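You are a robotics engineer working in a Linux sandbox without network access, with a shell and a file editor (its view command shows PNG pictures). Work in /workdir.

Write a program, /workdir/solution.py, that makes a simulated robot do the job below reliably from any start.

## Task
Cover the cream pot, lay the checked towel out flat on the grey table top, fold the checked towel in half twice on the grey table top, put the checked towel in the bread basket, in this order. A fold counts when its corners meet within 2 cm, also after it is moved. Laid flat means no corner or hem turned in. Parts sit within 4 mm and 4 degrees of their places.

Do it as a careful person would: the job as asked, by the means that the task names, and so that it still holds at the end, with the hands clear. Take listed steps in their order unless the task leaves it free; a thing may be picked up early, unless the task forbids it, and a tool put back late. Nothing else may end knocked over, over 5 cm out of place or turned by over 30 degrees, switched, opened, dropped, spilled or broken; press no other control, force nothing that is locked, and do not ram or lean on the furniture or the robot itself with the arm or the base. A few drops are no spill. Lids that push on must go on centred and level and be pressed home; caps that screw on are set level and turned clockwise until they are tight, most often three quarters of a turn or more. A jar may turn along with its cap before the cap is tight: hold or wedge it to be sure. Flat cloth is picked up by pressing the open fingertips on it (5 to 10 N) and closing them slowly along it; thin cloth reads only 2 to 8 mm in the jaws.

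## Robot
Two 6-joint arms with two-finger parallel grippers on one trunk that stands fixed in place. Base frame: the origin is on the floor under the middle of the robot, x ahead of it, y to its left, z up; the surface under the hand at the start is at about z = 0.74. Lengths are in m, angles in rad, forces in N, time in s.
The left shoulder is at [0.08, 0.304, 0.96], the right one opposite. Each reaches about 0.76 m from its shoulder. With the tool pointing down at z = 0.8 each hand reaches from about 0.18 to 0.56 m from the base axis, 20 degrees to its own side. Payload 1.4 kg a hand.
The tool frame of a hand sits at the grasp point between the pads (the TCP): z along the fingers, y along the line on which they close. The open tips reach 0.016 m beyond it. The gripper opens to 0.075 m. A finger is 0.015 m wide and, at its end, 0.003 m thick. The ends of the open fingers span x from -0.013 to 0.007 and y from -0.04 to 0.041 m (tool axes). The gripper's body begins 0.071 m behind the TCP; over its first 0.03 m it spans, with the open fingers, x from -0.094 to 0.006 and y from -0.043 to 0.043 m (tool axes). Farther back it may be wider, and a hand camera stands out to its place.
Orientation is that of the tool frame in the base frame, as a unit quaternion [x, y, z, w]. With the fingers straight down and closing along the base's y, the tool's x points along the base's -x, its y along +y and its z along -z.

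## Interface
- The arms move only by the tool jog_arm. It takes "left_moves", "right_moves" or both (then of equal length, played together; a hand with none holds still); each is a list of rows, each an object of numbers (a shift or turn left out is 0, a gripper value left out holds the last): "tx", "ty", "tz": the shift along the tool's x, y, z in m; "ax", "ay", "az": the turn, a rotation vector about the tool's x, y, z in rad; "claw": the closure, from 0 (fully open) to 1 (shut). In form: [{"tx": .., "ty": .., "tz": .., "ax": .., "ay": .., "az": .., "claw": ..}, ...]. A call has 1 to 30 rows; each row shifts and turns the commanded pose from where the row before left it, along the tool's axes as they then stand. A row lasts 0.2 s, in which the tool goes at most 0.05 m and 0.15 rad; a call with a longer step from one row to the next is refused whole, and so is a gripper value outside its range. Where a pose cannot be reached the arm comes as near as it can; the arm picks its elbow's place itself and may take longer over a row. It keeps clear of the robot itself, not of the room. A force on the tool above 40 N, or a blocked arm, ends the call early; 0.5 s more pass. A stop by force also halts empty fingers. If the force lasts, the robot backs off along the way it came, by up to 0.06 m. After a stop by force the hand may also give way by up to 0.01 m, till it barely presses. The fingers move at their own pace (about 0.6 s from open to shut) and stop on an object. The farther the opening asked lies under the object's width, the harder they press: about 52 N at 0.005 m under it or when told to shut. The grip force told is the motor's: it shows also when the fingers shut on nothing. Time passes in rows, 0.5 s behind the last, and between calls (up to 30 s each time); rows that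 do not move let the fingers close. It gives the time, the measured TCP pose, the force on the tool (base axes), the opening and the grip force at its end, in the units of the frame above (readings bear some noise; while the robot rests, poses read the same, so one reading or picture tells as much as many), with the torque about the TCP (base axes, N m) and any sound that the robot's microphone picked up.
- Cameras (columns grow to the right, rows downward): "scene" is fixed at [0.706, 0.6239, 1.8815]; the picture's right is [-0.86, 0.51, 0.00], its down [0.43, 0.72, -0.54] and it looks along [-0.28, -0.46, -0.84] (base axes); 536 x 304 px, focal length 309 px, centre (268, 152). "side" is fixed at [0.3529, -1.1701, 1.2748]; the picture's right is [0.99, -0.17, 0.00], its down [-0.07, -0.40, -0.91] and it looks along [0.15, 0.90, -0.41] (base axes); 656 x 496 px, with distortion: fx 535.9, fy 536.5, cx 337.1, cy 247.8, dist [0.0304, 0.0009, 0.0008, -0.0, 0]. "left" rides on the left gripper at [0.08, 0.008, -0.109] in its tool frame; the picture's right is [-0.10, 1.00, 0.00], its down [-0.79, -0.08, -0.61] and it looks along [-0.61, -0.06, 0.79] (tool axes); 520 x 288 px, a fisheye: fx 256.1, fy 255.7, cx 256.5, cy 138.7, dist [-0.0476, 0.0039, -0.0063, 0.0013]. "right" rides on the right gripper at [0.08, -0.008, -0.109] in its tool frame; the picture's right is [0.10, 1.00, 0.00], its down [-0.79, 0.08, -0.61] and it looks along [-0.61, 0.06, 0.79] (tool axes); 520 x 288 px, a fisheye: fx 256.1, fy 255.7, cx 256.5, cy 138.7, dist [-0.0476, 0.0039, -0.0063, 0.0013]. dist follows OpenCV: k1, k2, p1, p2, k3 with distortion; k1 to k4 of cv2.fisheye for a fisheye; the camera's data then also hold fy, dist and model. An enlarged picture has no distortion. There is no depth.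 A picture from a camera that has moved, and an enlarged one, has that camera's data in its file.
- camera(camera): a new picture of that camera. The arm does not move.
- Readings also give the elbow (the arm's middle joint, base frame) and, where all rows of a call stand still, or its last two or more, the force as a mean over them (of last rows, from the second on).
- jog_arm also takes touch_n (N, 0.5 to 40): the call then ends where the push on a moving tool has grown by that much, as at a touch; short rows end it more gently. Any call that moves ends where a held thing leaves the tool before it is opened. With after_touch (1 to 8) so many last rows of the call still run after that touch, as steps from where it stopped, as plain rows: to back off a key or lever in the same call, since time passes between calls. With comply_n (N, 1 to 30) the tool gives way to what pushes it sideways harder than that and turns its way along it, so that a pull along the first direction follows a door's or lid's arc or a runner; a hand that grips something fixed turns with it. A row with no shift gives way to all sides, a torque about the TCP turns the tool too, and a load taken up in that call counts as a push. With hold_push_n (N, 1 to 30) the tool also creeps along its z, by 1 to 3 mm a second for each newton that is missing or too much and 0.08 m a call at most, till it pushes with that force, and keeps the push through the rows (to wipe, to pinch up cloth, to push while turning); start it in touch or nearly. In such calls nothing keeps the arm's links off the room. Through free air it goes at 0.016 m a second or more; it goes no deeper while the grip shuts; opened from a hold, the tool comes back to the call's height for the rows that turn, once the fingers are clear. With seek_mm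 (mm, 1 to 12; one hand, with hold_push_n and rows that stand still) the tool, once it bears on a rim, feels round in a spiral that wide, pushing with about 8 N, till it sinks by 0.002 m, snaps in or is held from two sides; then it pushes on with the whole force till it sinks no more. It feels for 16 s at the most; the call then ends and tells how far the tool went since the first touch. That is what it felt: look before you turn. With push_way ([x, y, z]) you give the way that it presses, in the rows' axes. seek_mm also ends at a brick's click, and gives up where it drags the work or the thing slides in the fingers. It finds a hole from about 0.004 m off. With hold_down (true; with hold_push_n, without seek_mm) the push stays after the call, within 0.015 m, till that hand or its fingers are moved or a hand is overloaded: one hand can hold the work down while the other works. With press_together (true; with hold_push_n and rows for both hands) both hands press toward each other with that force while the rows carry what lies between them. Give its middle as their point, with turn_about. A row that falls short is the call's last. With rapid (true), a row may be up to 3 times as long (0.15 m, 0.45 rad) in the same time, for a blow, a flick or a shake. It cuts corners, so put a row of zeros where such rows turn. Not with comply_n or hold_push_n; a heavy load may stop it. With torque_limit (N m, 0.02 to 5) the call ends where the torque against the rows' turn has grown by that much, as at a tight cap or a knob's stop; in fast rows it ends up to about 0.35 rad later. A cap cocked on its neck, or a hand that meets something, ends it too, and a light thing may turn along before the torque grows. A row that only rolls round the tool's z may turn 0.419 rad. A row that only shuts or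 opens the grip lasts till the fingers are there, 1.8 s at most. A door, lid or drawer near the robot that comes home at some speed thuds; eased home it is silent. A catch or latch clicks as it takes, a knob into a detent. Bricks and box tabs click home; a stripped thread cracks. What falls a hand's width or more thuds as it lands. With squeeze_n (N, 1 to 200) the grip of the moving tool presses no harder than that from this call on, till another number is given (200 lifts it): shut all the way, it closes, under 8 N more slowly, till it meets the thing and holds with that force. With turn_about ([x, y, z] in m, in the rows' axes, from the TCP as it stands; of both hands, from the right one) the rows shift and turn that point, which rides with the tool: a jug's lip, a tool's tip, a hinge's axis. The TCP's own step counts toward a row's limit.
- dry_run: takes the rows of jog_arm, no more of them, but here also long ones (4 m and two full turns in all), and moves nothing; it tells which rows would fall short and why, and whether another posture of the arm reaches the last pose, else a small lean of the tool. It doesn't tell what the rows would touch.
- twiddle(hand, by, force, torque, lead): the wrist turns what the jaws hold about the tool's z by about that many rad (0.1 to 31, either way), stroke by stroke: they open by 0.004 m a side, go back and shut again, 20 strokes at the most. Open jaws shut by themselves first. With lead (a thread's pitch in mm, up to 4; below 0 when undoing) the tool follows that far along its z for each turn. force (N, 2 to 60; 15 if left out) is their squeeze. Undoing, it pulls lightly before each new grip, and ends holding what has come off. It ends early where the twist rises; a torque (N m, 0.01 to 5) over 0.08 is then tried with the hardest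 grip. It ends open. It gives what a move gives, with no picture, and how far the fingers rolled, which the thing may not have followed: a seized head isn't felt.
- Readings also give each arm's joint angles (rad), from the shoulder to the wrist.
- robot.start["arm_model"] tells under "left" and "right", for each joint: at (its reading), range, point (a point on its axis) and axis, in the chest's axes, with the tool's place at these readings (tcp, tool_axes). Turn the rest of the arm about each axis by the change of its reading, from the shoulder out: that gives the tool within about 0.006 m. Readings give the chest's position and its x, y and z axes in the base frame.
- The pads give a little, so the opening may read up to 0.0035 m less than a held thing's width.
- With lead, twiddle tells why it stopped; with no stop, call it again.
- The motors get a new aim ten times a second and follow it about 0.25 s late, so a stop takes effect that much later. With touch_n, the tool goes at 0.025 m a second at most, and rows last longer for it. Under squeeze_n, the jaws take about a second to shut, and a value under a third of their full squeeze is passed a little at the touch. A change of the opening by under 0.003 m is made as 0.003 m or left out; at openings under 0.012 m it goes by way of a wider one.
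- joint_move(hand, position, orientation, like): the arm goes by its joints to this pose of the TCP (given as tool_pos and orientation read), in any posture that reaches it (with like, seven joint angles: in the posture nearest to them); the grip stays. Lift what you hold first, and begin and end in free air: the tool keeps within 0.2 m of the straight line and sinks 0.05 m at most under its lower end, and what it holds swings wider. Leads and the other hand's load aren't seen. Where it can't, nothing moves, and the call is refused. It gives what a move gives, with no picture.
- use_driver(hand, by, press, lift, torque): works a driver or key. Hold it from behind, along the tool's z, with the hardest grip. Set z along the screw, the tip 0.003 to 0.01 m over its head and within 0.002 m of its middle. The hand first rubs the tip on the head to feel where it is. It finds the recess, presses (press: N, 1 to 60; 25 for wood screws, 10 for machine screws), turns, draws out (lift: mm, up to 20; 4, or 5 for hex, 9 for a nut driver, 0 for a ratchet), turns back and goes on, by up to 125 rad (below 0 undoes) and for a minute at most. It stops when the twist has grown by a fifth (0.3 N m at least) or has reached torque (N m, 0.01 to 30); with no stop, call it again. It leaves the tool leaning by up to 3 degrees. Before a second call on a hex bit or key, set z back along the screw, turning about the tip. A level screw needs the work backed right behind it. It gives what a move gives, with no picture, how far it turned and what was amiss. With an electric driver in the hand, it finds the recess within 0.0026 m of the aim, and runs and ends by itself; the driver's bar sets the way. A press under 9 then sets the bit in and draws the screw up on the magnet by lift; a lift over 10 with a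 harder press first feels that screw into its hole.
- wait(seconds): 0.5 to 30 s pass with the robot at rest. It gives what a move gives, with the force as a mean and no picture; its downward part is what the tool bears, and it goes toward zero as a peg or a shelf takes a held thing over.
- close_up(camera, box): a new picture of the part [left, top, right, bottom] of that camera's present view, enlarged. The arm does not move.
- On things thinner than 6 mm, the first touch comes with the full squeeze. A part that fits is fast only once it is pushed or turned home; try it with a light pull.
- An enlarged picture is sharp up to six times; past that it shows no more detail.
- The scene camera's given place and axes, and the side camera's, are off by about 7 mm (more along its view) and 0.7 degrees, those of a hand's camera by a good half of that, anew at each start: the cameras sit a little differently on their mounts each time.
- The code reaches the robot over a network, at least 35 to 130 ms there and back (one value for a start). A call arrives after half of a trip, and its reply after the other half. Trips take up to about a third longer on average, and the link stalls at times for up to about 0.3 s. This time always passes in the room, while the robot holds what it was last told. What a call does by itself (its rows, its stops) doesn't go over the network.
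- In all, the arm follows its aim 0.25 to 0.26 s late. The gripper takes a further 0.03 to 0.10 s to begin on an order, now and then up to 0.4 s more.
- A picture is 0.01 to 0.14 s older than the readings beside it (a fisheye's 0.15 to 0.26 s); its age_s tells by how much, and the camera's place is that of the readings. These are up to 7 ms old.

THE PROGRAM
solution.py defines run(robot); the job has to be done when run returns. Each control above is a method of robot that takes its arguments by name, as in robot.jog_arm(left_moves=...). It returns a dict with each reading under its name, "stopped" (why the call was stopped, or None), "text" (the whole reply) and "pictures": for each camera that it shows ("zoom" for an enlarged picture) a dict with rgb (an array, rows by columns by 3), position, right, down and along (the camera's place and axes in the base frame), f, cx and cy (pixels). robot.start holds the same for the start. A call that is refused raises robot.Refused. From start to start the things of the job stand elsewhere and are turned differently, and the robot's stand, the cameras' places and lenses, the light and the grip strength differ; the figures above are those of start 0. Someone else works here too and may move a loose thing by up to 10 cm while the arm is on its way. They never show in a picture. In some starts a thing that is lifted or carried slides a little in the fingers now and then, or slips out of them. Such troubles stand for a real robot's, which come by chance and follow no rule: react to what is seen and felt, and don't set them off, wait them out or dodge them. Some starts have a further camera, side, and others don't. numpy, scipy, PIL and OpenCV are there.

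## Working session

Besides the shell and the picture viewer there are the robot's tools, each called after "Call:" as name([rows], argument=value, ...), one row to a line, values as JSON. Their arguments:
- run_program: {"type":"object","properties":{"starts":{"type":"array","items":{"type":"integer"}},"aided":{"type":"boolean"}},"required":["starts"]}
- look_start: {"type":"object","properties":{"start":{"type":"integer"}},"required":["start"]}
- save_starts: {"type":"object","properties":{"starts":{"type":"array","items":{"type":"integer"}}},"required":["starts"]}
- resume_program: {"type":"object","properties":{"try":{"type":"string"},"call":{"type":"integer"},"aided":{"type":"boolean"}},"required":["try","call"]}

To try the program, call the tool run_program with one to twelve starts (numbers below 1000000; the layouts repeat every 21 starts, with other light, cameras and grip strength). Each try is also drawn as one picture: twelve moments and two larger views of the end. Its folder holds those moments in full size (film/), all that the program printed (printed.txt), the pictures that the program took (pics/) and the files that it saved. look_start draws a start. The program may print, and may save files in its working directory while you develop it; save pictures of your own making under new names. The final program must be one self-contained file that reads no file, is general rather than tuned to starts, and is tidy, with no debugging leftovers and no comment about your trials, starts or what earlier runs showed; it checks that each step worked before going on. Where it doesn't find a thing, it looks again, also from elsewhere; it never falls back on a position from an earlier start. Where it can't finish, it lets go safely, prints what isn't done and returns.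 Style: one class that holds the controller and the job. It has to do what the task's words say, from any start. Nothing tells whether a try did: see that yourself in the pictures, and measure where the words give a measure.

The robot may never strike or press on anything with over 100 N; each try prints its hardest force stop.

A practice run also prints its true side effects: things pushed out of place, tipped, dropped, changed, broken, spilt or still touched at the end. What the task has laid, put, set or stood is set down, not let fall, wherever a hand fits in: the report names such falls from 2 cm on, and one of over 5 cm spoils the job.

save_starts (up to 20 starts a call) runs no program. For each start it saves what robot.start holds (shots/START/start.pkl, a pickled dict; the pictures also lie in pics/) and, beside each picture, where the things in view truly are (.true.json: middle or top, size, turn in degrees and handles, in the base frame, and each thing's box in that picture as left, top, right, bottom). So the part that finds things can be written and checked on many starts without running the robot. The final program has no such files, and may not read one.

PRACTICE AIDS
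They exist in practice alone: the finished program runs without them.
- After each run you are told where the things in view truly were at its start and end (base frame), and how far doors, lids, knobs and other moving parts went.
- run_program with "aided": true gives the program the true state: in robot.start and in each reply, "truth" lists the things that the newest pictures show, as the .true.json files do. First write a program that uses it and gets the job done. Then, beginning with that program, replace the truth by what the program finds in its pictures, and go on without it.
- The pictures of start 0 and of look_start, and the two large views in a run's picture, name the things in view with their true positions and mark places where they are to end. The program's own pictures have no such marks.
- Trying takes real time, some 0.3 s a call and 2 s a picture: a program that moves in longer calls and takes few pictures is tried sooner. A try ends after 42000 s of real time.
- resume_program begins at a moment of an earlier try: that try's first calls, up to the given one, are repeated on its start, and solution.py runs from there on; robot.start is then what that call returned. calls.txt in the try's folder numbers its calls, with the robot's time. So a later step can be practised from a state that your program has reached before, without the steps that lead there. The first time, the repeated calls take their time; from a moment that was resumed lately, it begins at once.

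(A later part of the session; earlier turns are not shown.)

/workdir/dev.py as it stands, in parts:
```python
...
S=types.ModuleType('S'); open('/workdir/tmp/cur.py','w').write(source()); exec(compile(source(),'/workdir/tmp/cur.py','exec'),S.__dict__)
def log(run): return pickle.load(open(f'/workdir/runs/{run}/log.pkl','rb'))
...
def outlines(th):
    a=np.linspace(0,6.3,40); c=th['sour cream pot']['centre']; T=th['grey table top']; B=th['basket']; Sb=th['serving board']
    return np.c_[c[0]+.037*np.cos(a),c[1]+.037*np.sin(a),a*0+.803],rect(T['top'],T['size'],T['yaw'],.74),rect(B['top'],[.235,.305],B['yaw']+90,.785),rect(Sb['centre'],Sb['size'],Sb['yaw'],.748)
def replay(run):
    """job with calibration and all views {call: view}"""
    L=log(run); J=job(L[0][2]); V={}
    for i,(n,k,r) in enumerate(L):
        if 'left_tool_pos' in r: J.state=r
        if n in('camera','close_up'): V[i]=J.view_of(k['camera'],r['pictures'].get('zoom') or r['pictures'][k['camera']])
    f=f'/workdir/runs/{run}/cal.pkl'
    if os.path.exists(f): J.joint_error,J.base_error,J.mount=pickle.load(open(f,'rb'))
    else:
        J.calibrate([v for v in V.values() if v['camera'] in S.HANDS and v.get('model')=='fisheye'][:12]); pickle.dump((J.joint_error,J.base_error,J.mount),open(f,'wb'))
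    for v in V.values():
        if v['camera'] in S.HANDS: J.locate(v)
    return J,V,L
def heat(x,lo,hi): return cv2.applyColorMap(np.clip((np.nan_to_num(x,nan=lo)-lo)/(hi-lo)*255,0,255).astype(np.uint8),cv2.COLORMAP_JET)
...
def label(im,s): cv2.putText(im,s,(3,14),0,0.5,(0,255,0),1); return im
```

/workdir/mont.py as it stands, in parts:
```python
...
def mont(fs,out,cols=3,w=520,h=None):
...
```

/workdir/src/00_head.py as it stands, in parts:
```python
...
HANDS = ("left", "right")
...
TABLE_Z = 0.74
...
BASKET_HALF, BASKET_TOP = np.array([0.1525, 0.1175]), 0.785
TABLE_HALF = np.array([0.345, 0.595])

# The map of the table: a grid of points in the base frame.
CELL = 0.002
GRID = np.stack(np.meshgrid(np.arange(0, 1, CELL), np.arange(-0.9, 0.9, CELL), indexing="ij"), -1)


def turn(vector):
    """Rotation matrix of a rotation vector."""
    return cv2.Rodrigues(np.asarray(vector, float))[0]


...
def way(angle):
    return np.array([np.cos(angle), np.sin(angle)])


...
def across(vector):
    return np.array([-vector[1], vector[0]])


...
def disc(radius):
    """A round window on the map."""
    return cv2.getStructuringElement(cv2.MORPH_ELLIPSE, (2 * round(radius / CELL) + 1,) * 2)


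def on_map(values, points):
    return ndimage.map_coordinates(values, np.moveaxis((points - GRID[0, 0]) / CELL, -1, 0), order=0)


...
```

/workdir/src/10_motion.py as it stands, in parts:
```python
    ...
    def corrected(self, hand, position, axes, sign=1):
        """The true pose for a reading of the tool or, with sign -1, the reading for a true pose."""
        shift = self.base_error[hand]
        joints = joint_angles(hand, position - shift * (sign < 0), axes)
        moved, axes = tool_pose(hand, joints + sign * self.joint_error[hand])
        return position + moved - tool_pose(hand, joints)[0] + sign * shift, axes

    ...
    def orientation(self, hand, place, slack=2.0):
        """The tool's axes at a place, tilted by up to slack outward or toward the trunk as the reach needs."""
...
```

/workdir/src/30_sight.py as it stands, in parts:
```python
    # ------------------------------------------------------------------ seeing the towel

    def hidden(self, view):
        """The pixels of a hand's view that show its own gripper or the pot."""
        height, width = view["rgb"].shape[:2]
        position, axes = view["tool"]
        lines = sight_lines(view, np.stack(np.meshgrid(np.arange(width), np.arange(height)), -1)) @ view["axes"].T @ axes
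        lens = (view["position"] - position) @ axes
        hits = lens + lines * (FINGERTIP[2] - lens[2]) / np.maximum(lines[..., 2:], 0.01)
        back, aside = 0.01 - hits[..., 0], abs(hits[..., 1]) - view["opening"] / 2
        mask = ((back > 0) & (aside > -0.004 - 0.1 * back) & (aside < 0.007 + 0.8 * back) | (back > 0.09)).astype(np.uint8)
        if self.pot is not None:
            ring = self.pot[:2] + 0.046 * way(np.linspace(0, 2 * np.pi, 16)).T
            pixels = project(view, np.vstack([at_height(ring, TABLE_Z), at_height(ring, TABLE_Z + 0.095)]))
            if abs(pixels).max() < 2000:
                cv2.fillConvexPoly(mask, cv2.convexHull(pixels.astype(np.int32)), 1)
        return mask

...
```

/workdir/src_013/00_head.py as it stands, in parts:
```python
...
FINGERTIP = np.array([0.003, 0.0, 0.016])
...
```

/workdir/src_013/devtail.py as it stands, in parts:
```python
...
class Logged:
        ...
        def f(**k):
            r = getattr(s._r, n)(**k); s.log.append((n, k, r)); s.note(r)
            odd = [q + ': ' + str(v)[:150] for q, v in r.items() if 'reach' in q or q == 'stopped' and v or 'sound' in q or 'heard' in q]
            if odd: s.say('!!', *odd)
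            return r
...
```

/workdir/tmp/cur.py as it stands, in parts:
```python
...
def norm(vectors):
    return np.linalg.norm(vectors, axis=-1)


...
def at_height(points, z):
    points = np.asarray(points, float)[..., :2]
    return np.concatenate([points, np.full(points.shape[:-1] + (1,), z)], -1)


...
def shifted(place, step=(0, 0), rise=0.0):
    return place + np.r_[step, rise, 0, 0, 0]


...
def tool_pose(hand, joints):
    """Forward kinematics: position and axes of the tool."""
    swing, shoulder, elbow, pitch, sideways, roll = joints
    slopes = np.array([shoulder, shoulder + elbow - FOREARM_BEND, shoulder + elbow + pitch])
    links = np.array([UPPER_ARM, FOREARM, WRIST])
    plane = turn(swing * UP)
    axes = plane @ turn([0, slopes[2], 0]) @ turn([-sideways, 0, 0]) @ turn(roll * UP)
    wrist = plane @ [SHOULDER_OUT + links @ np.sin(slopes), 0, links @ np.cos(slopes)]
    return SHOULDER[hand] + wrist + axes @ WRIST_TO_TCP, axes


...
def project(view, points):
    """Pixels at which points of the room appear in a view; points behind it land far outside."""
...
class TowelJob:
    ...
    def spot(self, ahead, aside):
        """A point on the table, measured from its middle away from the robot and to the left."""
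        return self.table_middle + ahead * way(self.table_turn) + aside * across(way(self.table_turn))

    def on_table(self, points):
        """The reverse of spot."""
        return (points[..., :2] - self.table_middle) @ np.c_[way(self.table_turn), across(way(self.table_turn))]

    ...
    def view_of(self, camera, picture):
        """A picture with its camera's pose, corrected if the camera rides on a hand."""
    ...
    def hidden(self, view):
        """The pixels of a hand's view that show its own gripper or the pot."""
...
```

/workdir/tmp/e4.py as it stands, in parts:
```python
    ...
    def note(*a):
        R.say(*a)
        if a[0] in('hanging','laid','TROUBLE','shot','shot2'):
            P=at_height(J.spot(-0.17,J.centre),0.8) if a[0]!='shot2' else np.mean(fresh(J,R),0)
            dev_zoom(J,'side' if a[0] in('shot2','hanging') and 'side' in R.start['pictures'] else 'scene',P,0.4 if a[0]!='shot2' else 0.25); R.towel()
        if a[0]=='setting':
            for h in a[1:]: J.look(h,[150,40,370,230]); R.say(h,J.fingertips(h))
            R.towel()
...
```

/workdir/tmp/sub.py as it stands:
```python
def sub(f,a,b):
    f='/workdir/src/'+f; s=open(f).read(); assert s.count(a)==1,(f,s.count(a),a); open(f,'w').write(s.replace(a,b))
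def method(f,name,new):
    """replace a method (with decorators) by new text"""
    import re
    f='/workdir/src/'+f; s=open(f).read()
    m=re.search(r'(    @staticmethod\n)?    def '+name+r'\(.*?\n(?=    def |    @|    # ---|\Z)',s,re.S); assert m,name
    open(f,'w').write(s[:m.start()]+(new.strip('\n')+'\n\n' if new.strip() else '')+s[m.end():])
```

```bash
cd /workdir; cat > tmp/ed.py <<'EOF'
import sys; sys.path.insert(0,'tmp')
from sub import *
method('10_motion.py','command','''
    def command(self, hand, place):
        """The reading of the tool that puts the hand at a place or, too near the trunk, a little ahead of it."""
        for ahead in np.arange(6) * 0.01:
            axes = self.orientation(hand, shifted(place, (ahead, 0)))
            if axes is not None:
                return self.corrected(hand, place[:3] + [ahead, 0, 0] - axes @ FINGERTIP, axes, -1)
        raise RuntimeError(f"the {hand} hand cannot reach {place[:3].round(2)}")
''')
EOF
python3 tmp/ed.py; OMP_NUM_THREADS=1 timeout 550 python3 tmp/k2.py 4 13 15; grep -h "lid" runs/013_start{5,11,7,1}/out.txt | cut -c1-260 | head -30
```

```text
4
    [0.535, -0.375]
13
    [0.535, -0.175]
15
    [0.485, -0.125]
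[48 43s 120r] lid grip 0.0 [ 0.005 -0.     0.004]
[50 45s 125r] {'name': 'sour cream lid', 'centre': [0.599, 0.194, 0.767], 'size': [0.074, 0.074, 0.038], 'yaw': 101.0, 'tilt': 0, 'foot_top_z': [0.748, 0.786]} [0.608 0.198 0.857]
[55 50s 137r] {'name': 'sour cream lid', 'centre': [0.599, 0.194, 0.767], 'size': [0.074, 0.074, 0.038], 'yaw': 101.0, 'tilt': 0, 'foot_top_z': [0.748, 0.786]} [0.635 0.08  0.775]
[59 53s 144r] {'name': 'sour cream lid', 'centre': [0.599, 0.194, 0.767], 'size': [0.074, 0.074, 0.038], 'yaw': 101.0, 'tilt': 0, 'foot_top_z': [0.748, 0.786]} [-5.1, 1.2, -1.1]
[61 54s 147r] {'name': 'sour cream lid', 'centre': [0.599, 0.194, 0.767], 'size': [0.074, 0.074, 0.038], 'yaw': 101.0, 'tilt': 0, 'foot_top_z': [0.748, 0.786]} [2.4, -1.1, 2.1]
[65 56s 155r] lid end {'name': 'sour cream lid', 'centre': [0.599, 0.194, 0.767], 'size': [0.074, 0.074, 0.038], 'yaw': 101.0, 'tilt': 0, 'foot_top_z': [0.748, 0.786]} [0.635 0.08  0.775]
[46 41s 116r] lid grip 0.0208 [-0.003  0.001 -0.005]
[47 41s 117r] lid grip 0.0204 [-0.002 -0.    -0.002]
[49 43s 123r] {'name': 'sour cream lid', 'centre': [0.674, 0.189, 0.84], 'size': [0.074, 0.074, 0.038], 'yaw': -133.0, 'tilt': 0, 'foot_top_z': [0.821, 0.859]} [0.68  0.193 0.847]
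[53 46s 133r] {'name': 'sour cream lid', 'centre': [0.636, 0.083, 0.846], 'size': [0.074, 0.074, 0.038], 'yaw': -144.0, 'tilt': 1, 'foot_top_z': [0.826, 0.865]} [0.635 0.08  0.775]
[58 50s 145r] {'name': 'sour cream lid', 'centre': [0.639, 0.08, 0.83], 'size': [0.074, 0.074, 0.038], 'yaw': -144.0, 'tilt': 1, 'foot_top_z': [0.811, 0.85]} [-4.8, 2.2, -0.6]
[60 52s 148r] {'name': 'sour cream lid', 'centre': [0.642, 0.079, 0.822], 'size': [0.074, 0.074, 0.038], 'yaw': -144.0, 'tilt': 1, 'foot_top_z': [0.801, 0.842]} [0.7, -0.2, 1.0]
[64 54s 159r] lid end {'name': 'sour cream lid', 'centre': [0.638, 0.079, 0.817], 'size': [0.074, 0.074, 0.038], 'yaw': -143.0, 'tilt': 13, 'foot_top_z': [0.787, 0.847]} [0.635 0.08  0.775]
[48 43s 126r] lid grip 0.0202 [ 0.004 -0.001  0.   ]
[50 45s 132r] {'name': 'sour cream lid', 'centre': [0.582, 0.199, 0.847], 'size': [0.074, 0.074, 0.038], 'yaw': -109.0, 'tilt': 3, 'foot_top_z': [0.826, 0.867]} [0.592 0.197 0.854]
[55 50s 146r] {'name': 'sour cream lid', 'centre': [0.632, 0.081, 0.833], 'size': [0.074, 0.074, 0.038], 'yaw': -119.0, 'tilt': 1, 'foot_top_z': [0.814, 0.852]} [0.634 0.08  0.775]
[60 54s 160r] {'name': 'sour cream lid', 'centre': [0.634, 0.08, 0.825], 'size': [0.074, 0.074, 0.038], 'yaw': -119.0, 'tilt': 1, 'foot_top_z': [0.805, 0.844]} [-3.6, 1.9, -1.2]
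[62 55s 166r] {'name': 'sour cream lid', 'centre': [0.636, 0.079, 0.814], 'size': [0.074, 0.074, 0.038], 'yaw': -119.0, 'tilt': 0, 'foot_top_z': [0.795, 0.833]} [0.8, -0.8, 0.3]
[66 57s 175r] lid end {'name': 'sour cream lid', 'centre': [0.636, 0.079, 0.814], 'size': [0.074, 0.074, 0.038], 'yaw': -119.0, 'tilt': 0, 'foot_top_z': [0.795, 0.833]} [0.634 0.08  0.775]
```

```bash
cd /workdir; cat mont.py; python3 - <<'EOF'
import cv2,numpy as np
from mont import mont
ims=[cv2.imread(f'shots/{s}/pics/000_scene.png') for s in (0,2,3,4,8,14,22,26,33)]
print([i.shape for i in ims])
cv2.imwrite('tmp/m.png',np.vstack([np.hstack(ims[i:i+3]) for i in (0,3,6)]))
EOF
```

```text
import sys,cv2,numpy as np,os
def mont(fs,out,cols=3,w=520,h=None):
    ims=[]
    for f in fs:
        im=cv2.imread(f) if isinstance(f,str) else f
        s=w/im.shape[1]
        if h: s=min(s,h/im.shape[0])
        im=cv2.resize(im,None,fx=s,fy=s,interpolation=cv2.INTER_AREA if s<1 else cv2.INTER_CUBIC)[:,:w].copy()
        if isinstance(f,str): cv2.putText(im,'/'.join(f.replace('runs/','').replace('pics/','').split('/')[-2:])[:-4],(3,12),0,0.42,(0,0,255),1)
        ims.append(im)
    rows=[]
    for i in range(0,len(ims),cols):
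        H=max(a.shape[0] for a in ims[i:i+cols]); r=np.zeros((H,w*cols,3),np.uint8)
        for j,a in enumerate(ims[i:i+cols]): r[:a.shape[0],j*w:j*w+a.shape[1]]=a
        rows.append(r)
    cv2.imwrite(out,np.vstack(rows))
if __name__=='__main__':
    mont(sys.argv[3:],'tmp/m.png',int(sys.argv[1]),int(sys.argv[2]))
[(304, 536, 3), (304, 536, 3), (304, 536, 3), (304, 536, 3), (304, 536, 3), (304, 536, 3), (304, 536, 3), (304, 536, 3), (304, 536, 3)]
```

View /workdir/tmp/m.png

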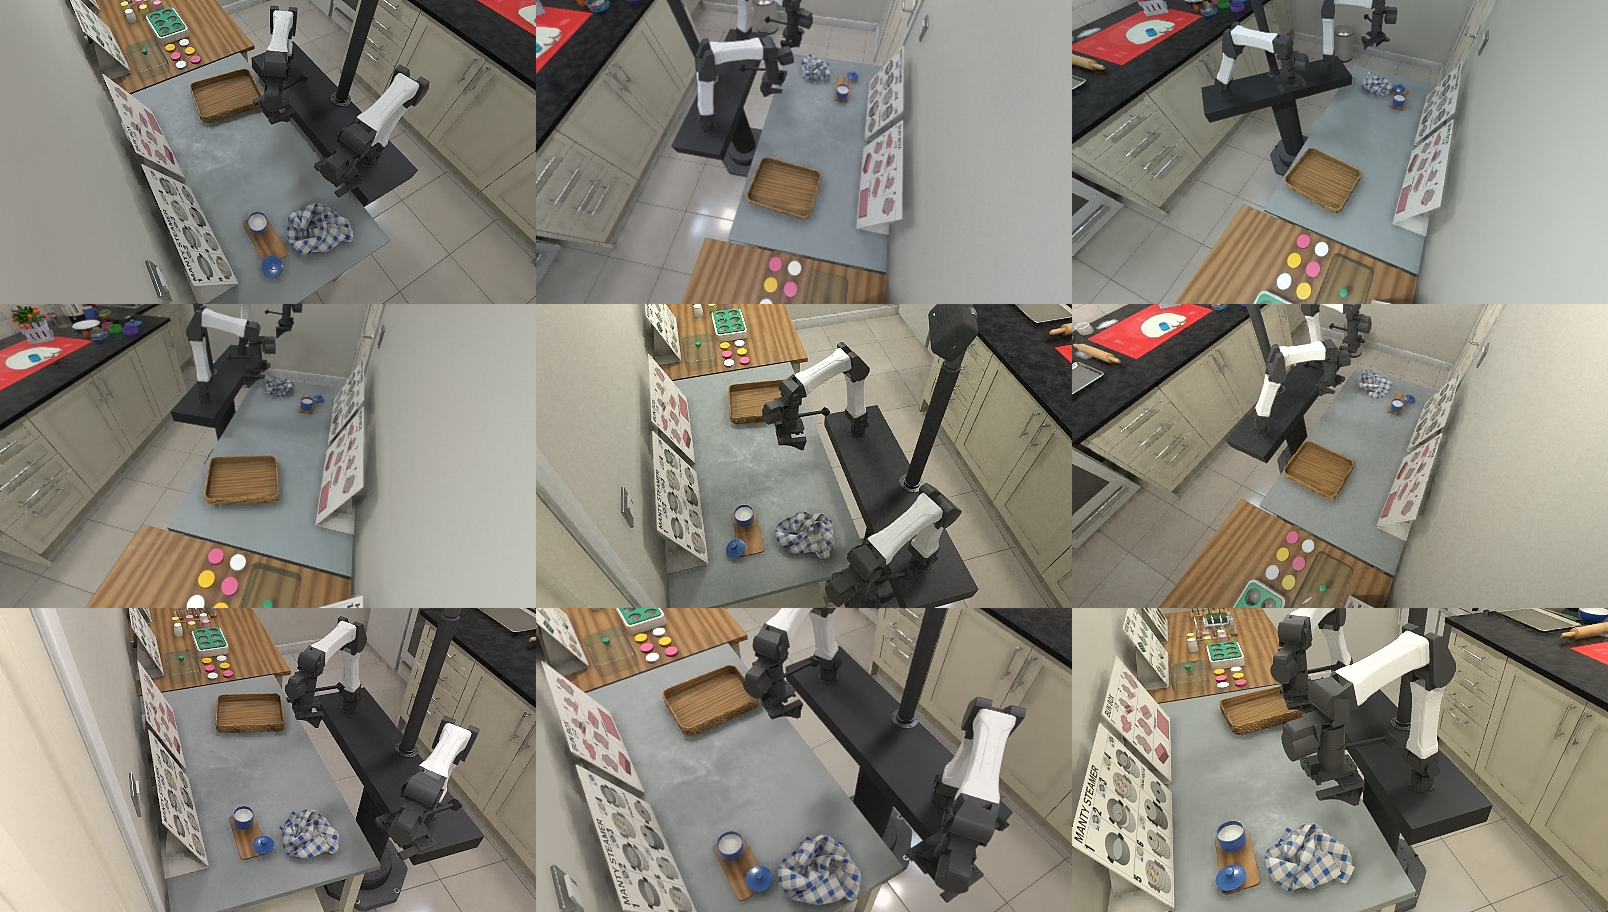

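```bash
cd /workdir; cat > tmp/v1.py <<'EOF'
import sys; sys.path.insert(0,'.')
from dev import *
ims=[]
def top(v,z=0.74,hide=None):
    P=S.at_height(S.GRID,z); px=S.project(v,P).astype(np.float32); im=cv2.remap(v['rgb'],px,None,cv2.INTER_LINEAR)
    ok=cv2.remap(np.ones(v['rgb'].shape[:2],np.uint8) if hide is None else 1-hide,px,None,cv2.INTER_NEAREST)>0
    return im,ok
for run in sys.argv[1:]:
    J,V,L=replay(run); sc=J.view_of('scene',L[0][2]['pictures']['scene']); a,_=top(sc)
    vs=[v for v in V.values() if v['camera'] in S.HANDS][:12]; st=[]
    for v in vs:
        im,ok=top(v,hide=J.hidden(v)); ok&=(S.norm(S.at_height(S.GRID,.74)-v['position'])<0.9); st.append(np.where(ok[...,None],im.astype(np.float32),np.nan))
    b=np.nan_to_num(np.nanmedian(st,0)).astype(np.uint8)
    ims+=[a[::-1,::-1,::-1],b[::-1,::-1,::-1]]
mont(ims,'tmp/m.png',2,800)
EOF
OMP_NUM_THREADS=1 python3 tmp/v1.py 013_start0 013_start2 013_start4 2>&1 | tail -3
```

```text
/workdir/tmp/v1.py:13: RuntimeWarning: All-NaN slice encountered
  b=np.nan_to_num(np.nanmedian(st,0)).astype(np.uint8)
```

View /workdir/tmp/m.png

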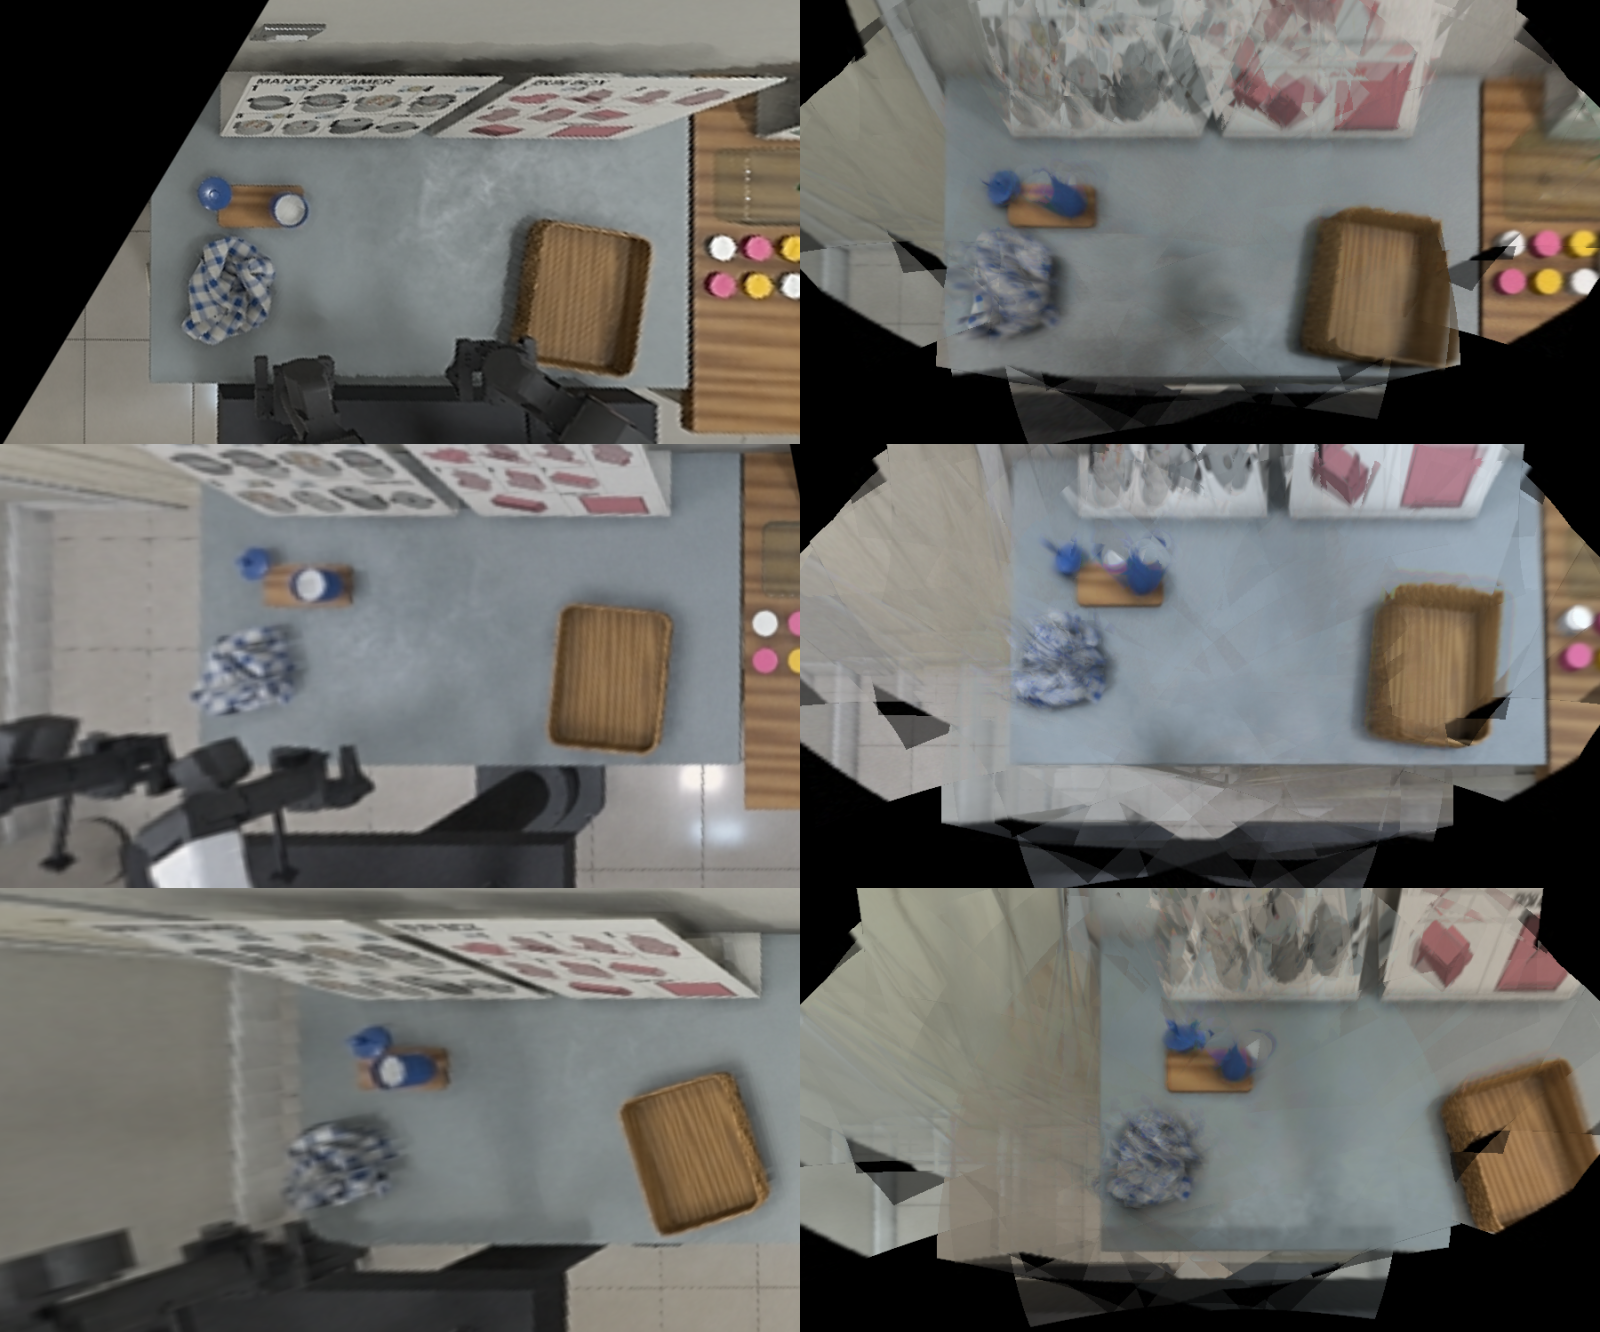

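```bash
cd /workdir; cat > tmp/v2.py <<'EOF'
import sys; sys.path.insert(0,'.')
from dev import *
ims=[]
for run in sys.argv[1:]:
    J,V,L=replay(run); vs=[(i,v) for i,v in V.items() if v['camera']=='left'][6:]
    vs=[(i,v) for i,v in vs if i<68]
    print(run,[(i,v.get('model'),v['rgb'].shape) for i,v in vs])
    ims+=[label(v['rgb'][...,::-1].copy(),str(i)) for i,v in vs if v.get('model')!='fisheye'][:12]
mont(ims,'tmp/m.png',6,266)
EOF
OMP_NUM_THREADS=1 python3 tmp/v2.py 013_start1 013_start7 2>&1 | cut -c1-300 | tail -3
```

```text
013_start1 [(21, 'fisheye', (288, 520, 3)), (22, None, (520, 520, 3)), (24, 'fisheye', (288, 520, 3)), (25, None, (520, 520, 3)), (27, 'fisheye', (288, 520, 3)), (28, None, (520, 520, 3)), (30, 'fisheye', (288, 520, 3)), (31, None, (520, 520, 3)), (33, 'fisheye', (288, 520, 3)), (34, None, (520, 520
013_start7 [(21, 'fisheye', (288, 520, 3)), (22, None, (520, 520, 3)), (24, 'fisheye', (288, 520, 3)), (25, None, (520, 520, 3)), (27, 'fisheye', (288, 520, 3)), (28, None, (520, 520, 3)), (30, 'fisheye', (288, 520, 3)), (31, None, (520, 520, 3)), (33, 'fisheye', (288, 520, 3)), (34, None, (520, 520
```

View /workdir/tmp/m.png

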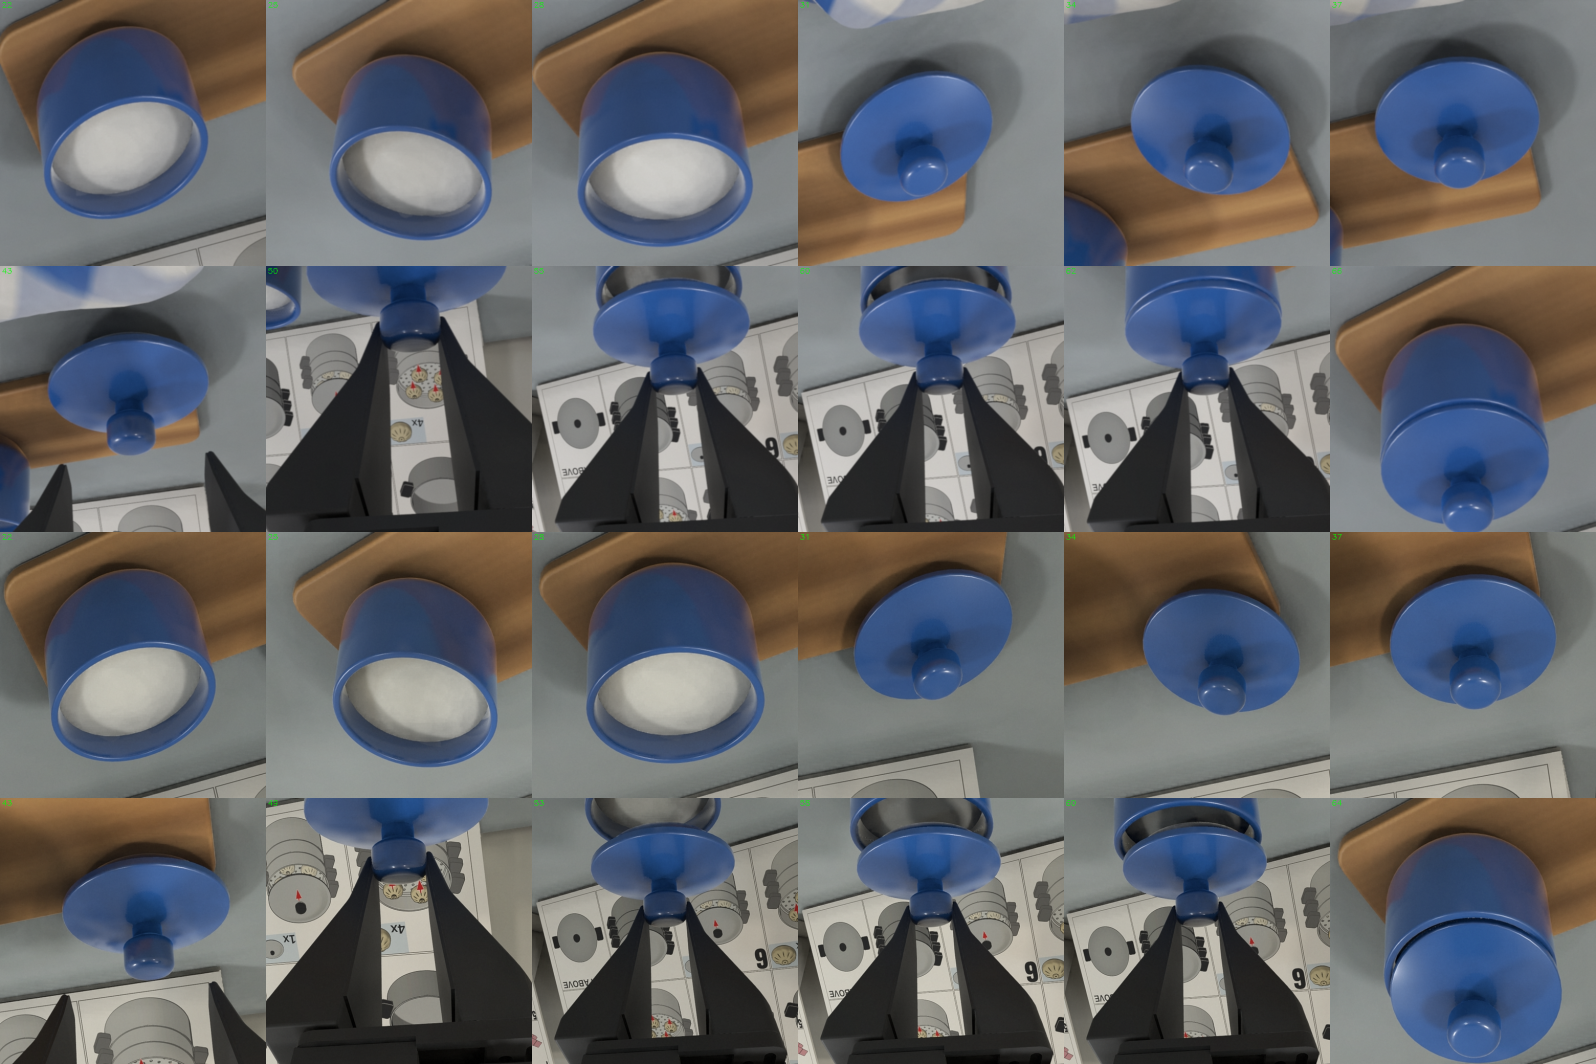

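```bash
cd /workdir
cat > src/25_things.py <<'EOF'
    # ------------------------------------------------------------------ finding the table, the basket, the pot and its lid

    @staticmethod
    def blueness(view):
        logs = np.log(cv2.GaussianBlur(view["rgb"].astype(np.float32), (0, 0), 0.8) + 6)
        return logs[..., 2] - logs[..., 0]

    def mapped(self, view, values, height):
        """A picture's values laid on the map at some height, and where the picture shows the map at all."""
        pixels = project(view, at_height(GRID, height)).astype(np.float32)
        seen = cv2.remap(1 - self.hidden(view), pixels, None, cv2.INTER_NEAREST) > 0
        return cv2.remap(values.astype(np.float32), pixels, None, cv2.INTER_LINEAR, borderMode=cv2.BORDER_REPLICATE), seen

    def find_rectangle(self, views, height, half, contrast, guess, reach):
        """Middle and turn of a rectangle that is bluer than its surround by some contrast, and how well it shows."""
        slopes, weights = 0, 0.3
        for view in views:
            blue, seen = self.mapped(view, self.blueness(view), height)
            slope = ndimage.gaussian_filter(blue, 1.5, (1, 0)) + 1j * ndimage.gaussian_filter(blue, 1.5, (0, 1))
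            slope *= 5 / contrast
            weight = ndimage.binary_erosion(seen, iterations=4) * (1 if view["camera"] in HANDS else 0.4)
            slopes, weights = slopes + weight * slope / np.maximum(abs(slope), 1), weights + weight
        sides = np.repeat(1j**np.arange(4), 24)
        outline = sides * (1 + 1j * np.tile(np.linspace(-0.85, 0.85, 24), 4))
        outline = outline.real * half[0] + 1j * outline.imag * half[1]
        best, lever = np.array(guess, float), np.array([1, 1, 1 / max(half)])
        for step in (0.02, 0.005, 0.001):
            blurred = ndimage.gaussian_filter(slopes / weights, 0.5 * step / CELL)
            poses = best + np.array(list(itertools.product(*(np.arange(-far, far + 1e-6, size) for far, size in zip(reach, step * lever)))))
            spins = np.exp(1j * poses[:, 2:]).astype(np.complex64)
            points = (poses[:, :1] + 1j * poses[:, 1:2]).astype(np.complex64) + spins * outline.astype(np.complex64)
            scores = -(on_map(blurred, np.stack([points.real, points.imag], -1)) * np.conj(spins * sides)).real.mean(1)
            best, reach = poses[scores.argmax()], 1.2 * step * lever
        return best, scores.max()

    def find_table(self, views):
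        pose, shown = self.find_rectangle(views, TABLE_Z, TABLE_HALF, 0.15, [0.6, 0, 0], [0.2, 0.5, 1])
        self.table_middle, self.table_turn = pose[:2], pose[2]
        self.note("table", pose, round(shown, 2))
        return shown > 0.1

    def find_basket(self, views):
        self.basket, shown = self.find_rectangle(views, BASKET_TOP, BASKET_HALF, -0.7, np.r_[self.spot(-0.05, 0), self.table_turn], [0.25, 0.5, 0.8])
        corners = self.basket[:2] + (SIGNS * BASKET_HALF) @ np.array([way(self.basket[2]), across(way(self.basket[2]))])
        self.basket_edge = self.on_table(corners)[:, 1].max()
        self.note("basket", self.basket, round(shown, 2))
        return shown > 0.15

    def blue_things(self, views):
        """Rough poses of the pot and of its lid, from where all views agree on solid blue."""
        shares = []
        for height in (TABLE_Z + 0.017, TABLE_Z + 0.048):
            votes, count = 0, 0.01
            for view in views:
                solid = ndimage.binary_fill_holes(ndimage.binary_closing(self.blueness(view) > BLUE, iterations=2))
                blue, seen = self.mapped(view, solid, height)
                votes, count = votes + blue * seen, count + seen
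            window = disc(0.028).astype(np.float32)
            shares.append(cv2.filter2D((votes / np.maximum(count, 2))**2, -1, window / window.sum()))
        low, high = shares
        pot = GRID[np.unravel_index((low * high).argmax(), low.shape)]
        low *= norm(GRID - pot) > 0.07
        lid = GRID[np.unravel_index(low.argmax(), low.shape)]
        self.note("blue", pot, lid, round(float(on_map(high, pot[None])[0]), 2), round(float(low.max()), 2))
        if on_map(high, pot[None])[0] < 0.4:
            return None, None
        pot = np.r_[pot, POT_RIM, 0, 0]
        return pot, np.r_[lid, TABLE_Z + 0.013, 0, 0] if low.max() > 0.45 else pot.copy()

    def fit_round(self, views, shapes, guess, spread):
        """Fit round blue things, which show as one blot, to its outline. Returns their poses and the share of the outline that fits."""
        ways = way(np.linspace(0, 2 * np.pi, 48, endpoint=False))
        bodies = [np.vstack([at_height(radius * ways.T, z) for radius, z in shape]) for shape in shapes]
        guess, spread = np.reshape(guess, (-1, 5)), np.reshape(spread, (-1, 5))
        scales = [view["f"] / norm(view["position"] - guess[0, :3]) for view in views]

        def outlines(errors):
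            poses = guess + errors.reshape(-1, 5) * spread
            points = np.vstack([pose[:3] + body @ turn([*pose[3:], 0]).T for pose, body in zip(poses, bodies)])
            return [project(view, points) for view in views]

        def misses(errors):
            return np.concatenate([((pixels @ ways).max(0) - bound)[usable] / scale
                                   for pixels, scale, (bound, usable) in zip(outlines(errors), scales, bounds)])

        masks = [ndimage.binary_opening(self.blueness(view) > BLUE, iterations=2) for view in views]
        errors = np.zeros(guess.size)
        for margin in (0.014, 0.009, 0.005, 0.003):
            bounds = []
            for mask, pixels, scale in zip(masks, outlines(errors), scales):
                near = cv2.fillConvexPoly(np.ones(mask.shape, np.uint8), cv2.convexHull(pixels.clip(-3000, 3000).astype(np.int32)), 0)
                blot = np.argwhere(mask & (cv2.distanceTransform(near, cv2.DIST_L2, 3) < margin * scale))[:, ::-1]
                ends = blot[(blot @ ways).argmax(0)] if len(blot) else np.zeros((48, 2))
                bounds.append(((ends * ways.T).sum(1) + 0.5, ((ends > 3) & (ends < np.array(mask.shape[::-1]) - 4)).all(1)))
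            errors = least_squares(lambda errors: np.r_[0.5 * np.arcsinh(misses(errors) / margin * 8) / np.sqrt(1 + abs(misses(errors)) / margin * 3), errors],
                                   errors, max_nfev=12).x
        return guess + errors.reshape(-1, 5) * spread, (abs(misses(errors)) < 0.0015).sum() / (48 * len(views))

EOF
cat > tmp/ed.py <<'EOF'
import sys; sys.path.insert(0,'tmp')
from sub import *
sub('00_head.py','TABLE_HALF = np.array([0.345, 0.595])\n','''TABLE_HALF = np.array([0.345, 0.595])
SIGNS = np.array([[1, 1], [1, -1], [-1, -1], [-1, 1]])

# The pot and its lid: rings of (radius, height) from where the two meet. A pose is x, y, z and two tilts.
POT = ((0.037, -0.001), (0.036, -0.046), (0.031, -0.055))
LID = ((0.03, -0.008), (0.037, 0.001), (0.0365, 0.003), (0.011, 0.018), (0.011, 0.026), (0.007, 0.03))
POT_RIM, KNOB, BLUE = 0.803, 0.023, 0.5
''')
sub('20_camera.py','    # ------------------------------------------------------------------ seeing the towel\n\n','') if 'seeing the towel' in open('src/20_camera.py').read() else None
sub('30_sight.py','''        height, width = view["rgb"].shape[:2]
''','''        height, width = view["rgb"].shape[:2]
        if view["camera"] not in HANDS:
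            return np.zeros((height, width), np.uint8)
''')
EOF
python3 tmp/ed.py; head -3 src/30_sight.py
cat > tmp/v3.py <<'EOF'
import sys,time; sys.path.insert(0,'.')
from dev import *
for run in sys.argv[1:]:
    J,V,L=replay(run); th={}
    for n,k,r in L:
        for t in r.get('truth',[]): th.setdefault(t['name'],t)
    out=[]; J.note=lambda *a:out.append(a)
    vs=[v for v in V.values() if v['camera'] in S.HANDS][:12]; sc=J.view_of('scene',L[0][2]['pictures']['scene']); t0=time.time()
    J.find_table(vs+[sc]); J.find_basket(vs+[sc]); pot,lid=J.blue_things(vs)
    T,B=th['grey table top'],th['basket']; f=lambda e:(np.round(e*[1000,1000,57.3][:len(e)],1)).tolist()
    print(run,'table',f(out[0][1]-np.r_[T['top'][:2],np.radians(T['yaw']+90)]),out[0][2],'basket',f(out[1][1]-np.r_[B['top'][:2],np.radians(B['yaw']+90)]),out[1][2],
      'pot',f(out[2][1]-th['sour cream pot']['centre'][:2]),'lid',f(out[2][2]-th['sour cream lid']['centre'][:2]),out[2][3:],round(time.time()-t0),flush=True)
EOF
OMP_NUM_THREADS=1 python3 tmp/v3.py 013_start{0,1,2,4,5,6,7,10,11,12,13,20} 010_start{8,15,16} 007_start9 2>&1 | sed 's/np.float64//g' | cut -c1-220
```

```text
    # ------------------------------------------------------------------ seeing the towel

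    def hidden(self, view):
013_start0 table [-0.0, -6.0, -0.2] 0.24 basket [-7.0, -1.8, 0.2] 0.32 pot [-15.0, -12.0] lid [-2.0, -8.0] (0.31, 0.56) 9
013_start1 table [-11.0, -11.0, -0.4] 0.32 basket [-6.0, -0.7, -1.4] 0.25 pot [-16.0, -14.0] lid [-1.0, -6.0] (0.42, 0.97) 9
013_start2 table [-15.0, -1.0, -0.0] 0.42 basket [-15.0, 3.0, 1.5] 0.33 pot [-23.0, -4.0] lid [-14.0, -10.0] (0.35, 0.79) 9
013_start4 table [-5.0, 4.0, 0.1] 0.24 basket [-2.0, 5.9, -1.1] 0.25 pot [-17.0, -4.0] lid [-7.0, -3.0] (0.3, 0.83) 9
013_start5 table [-10.0, 4.0, 0.5] 0.39 basket [-6.0, 4.6, 0.6] 0.35 pot [-21.0, -2.0] lid [-7.0, 2.0] (0.32, 0.95) 9
013_start6 table [-10.0, -7.0, 0.5] 0.35 basket [0.0, -0.4, 0.6] 0.41 pot [-17.0, 0.0] lid [-6.0, 10.0] (0.39, 0.79) 8
013_start7 table [-12.0, 6.0, 0.3] 0.43 basket [-10.0, 17.7, 1.8] 0.35 pot [-25.0, -6.0] lid [-11.0, 0.0] (0.28, 0.96) 9
013_start10 table [-9.0, -8.0, -0.3] 0.34 basket [-2.0, -2.7, -0.4] 0.37 pot [-15.0, -8.0] lid [0.0, -3.0] (0.22, 0.72) 8
013_start11 table [-12.0, 3.0, -0.0] 0.34 basket [-6.0, 7.0, 0.1] 0.35 pot [-19.0, -2.0] lid [0.0, 2.0] (0.31, 0.96) 9
013_start12 table [80.0, -2.0, 0.7] 0.21 basket [-4.0, 1.4, 0.2] 0.38 pot [-21.0, -8.0] lid [-7.0, 1.0] (0.33, 0.81) 9
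013_start13 table [-10.0, -3.0, -0.0] 0.31 basket [-2.0, 3.0, 0.4] 0.31 pot [-17.0, -6.0] lid [-1.0, 1.0] (0.26, 0.92) 9
013_start20 table [-8.0, -7.0, -0.9] 0.35 basket [-2.0, -1.2, -0.1] 0.36 pot [-13.0, -8.0] lid [5.0, -5.0] (0.35, 0.8) 9
010_start8 table [-7.0, 386.0, -0.0] 0.19 basket [16.0, 727.0, -21.1] 0.07 pot [-23.0, -8.0] lid [-11.0, -2.0] (0.21, 0.65) 8
010_start15 table [9.0, -18.0, 0.6] 0.22 basket [2.0, -2.5, 0.2] 0.34 pot [-17.0, -6.0] lid [-7.0, -4.0] (0.34, 0.77) 8
010_start16 table [-11.0, -9.0, -0.0] 0.38 basket [-5.0, -1.0, -0.3] 0.39 pot [-17.0, -10.0] lid [-7.0, 2.0] (0.32, 0.36) 8
007_start9 table [-6.0, -2.0, -0.7] 0.38 basket [-3.0, 4.6, -1.4] 0.32 pot [-9.0, -6.0] lid [-1.0, -1.0] (0.33, 0.65) 9
```

```bash
cd /workdir; cat > tmp/v4.py <<'EOF'
import sys,time; sys.path.insert(0,'.')
from dev import *
ims=[]
for run in sys.argv[1:]:
    J,V,L=replay(run); vs=[v for v in V.values() if v['camera'] in S.HANDS][:12]; sc=J.view_of('scene',L[0][2]['pictures']['scene'])
    st=[];lu=[]
    for v in vs:
        b,ok=J.mapped(v,J.blueness(v),.74); st.append(np.where(ok,b,np.nan)); b,ok=J.mapped(v,np.log(v['rgb'].mean(2)+6),.74); lu.append(np.where(ok,b,np.nan))
    b,ok=J.mapped(sc,J.blueness(sc),.74)
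    ims+=[heat(np.nanmean(st,0),-.3,.4)[::-1,::-1],heat(np.nanmean(lu,0),3.5,5.5)[::-1,::-1],heat(b*ok,-.3,.4)[::-1,::-1]]
mont(ims,'tmp/m.png',3,530)
EOF
OMP_NUM_THREADS=1 python3 tmp/v4.py 013_start12 010_start8 010_start15 013_start2 2>&1 | tail -1
```

```text
  ims+=[heat(np.nanmean(st,0),-.3,.4)[::-1,::-1],heat(np.nanmean(lu,0),3.5,5.5)[::-1,::-1],heat(b*ok,-.3,.4)[::-1,::-1]]
```

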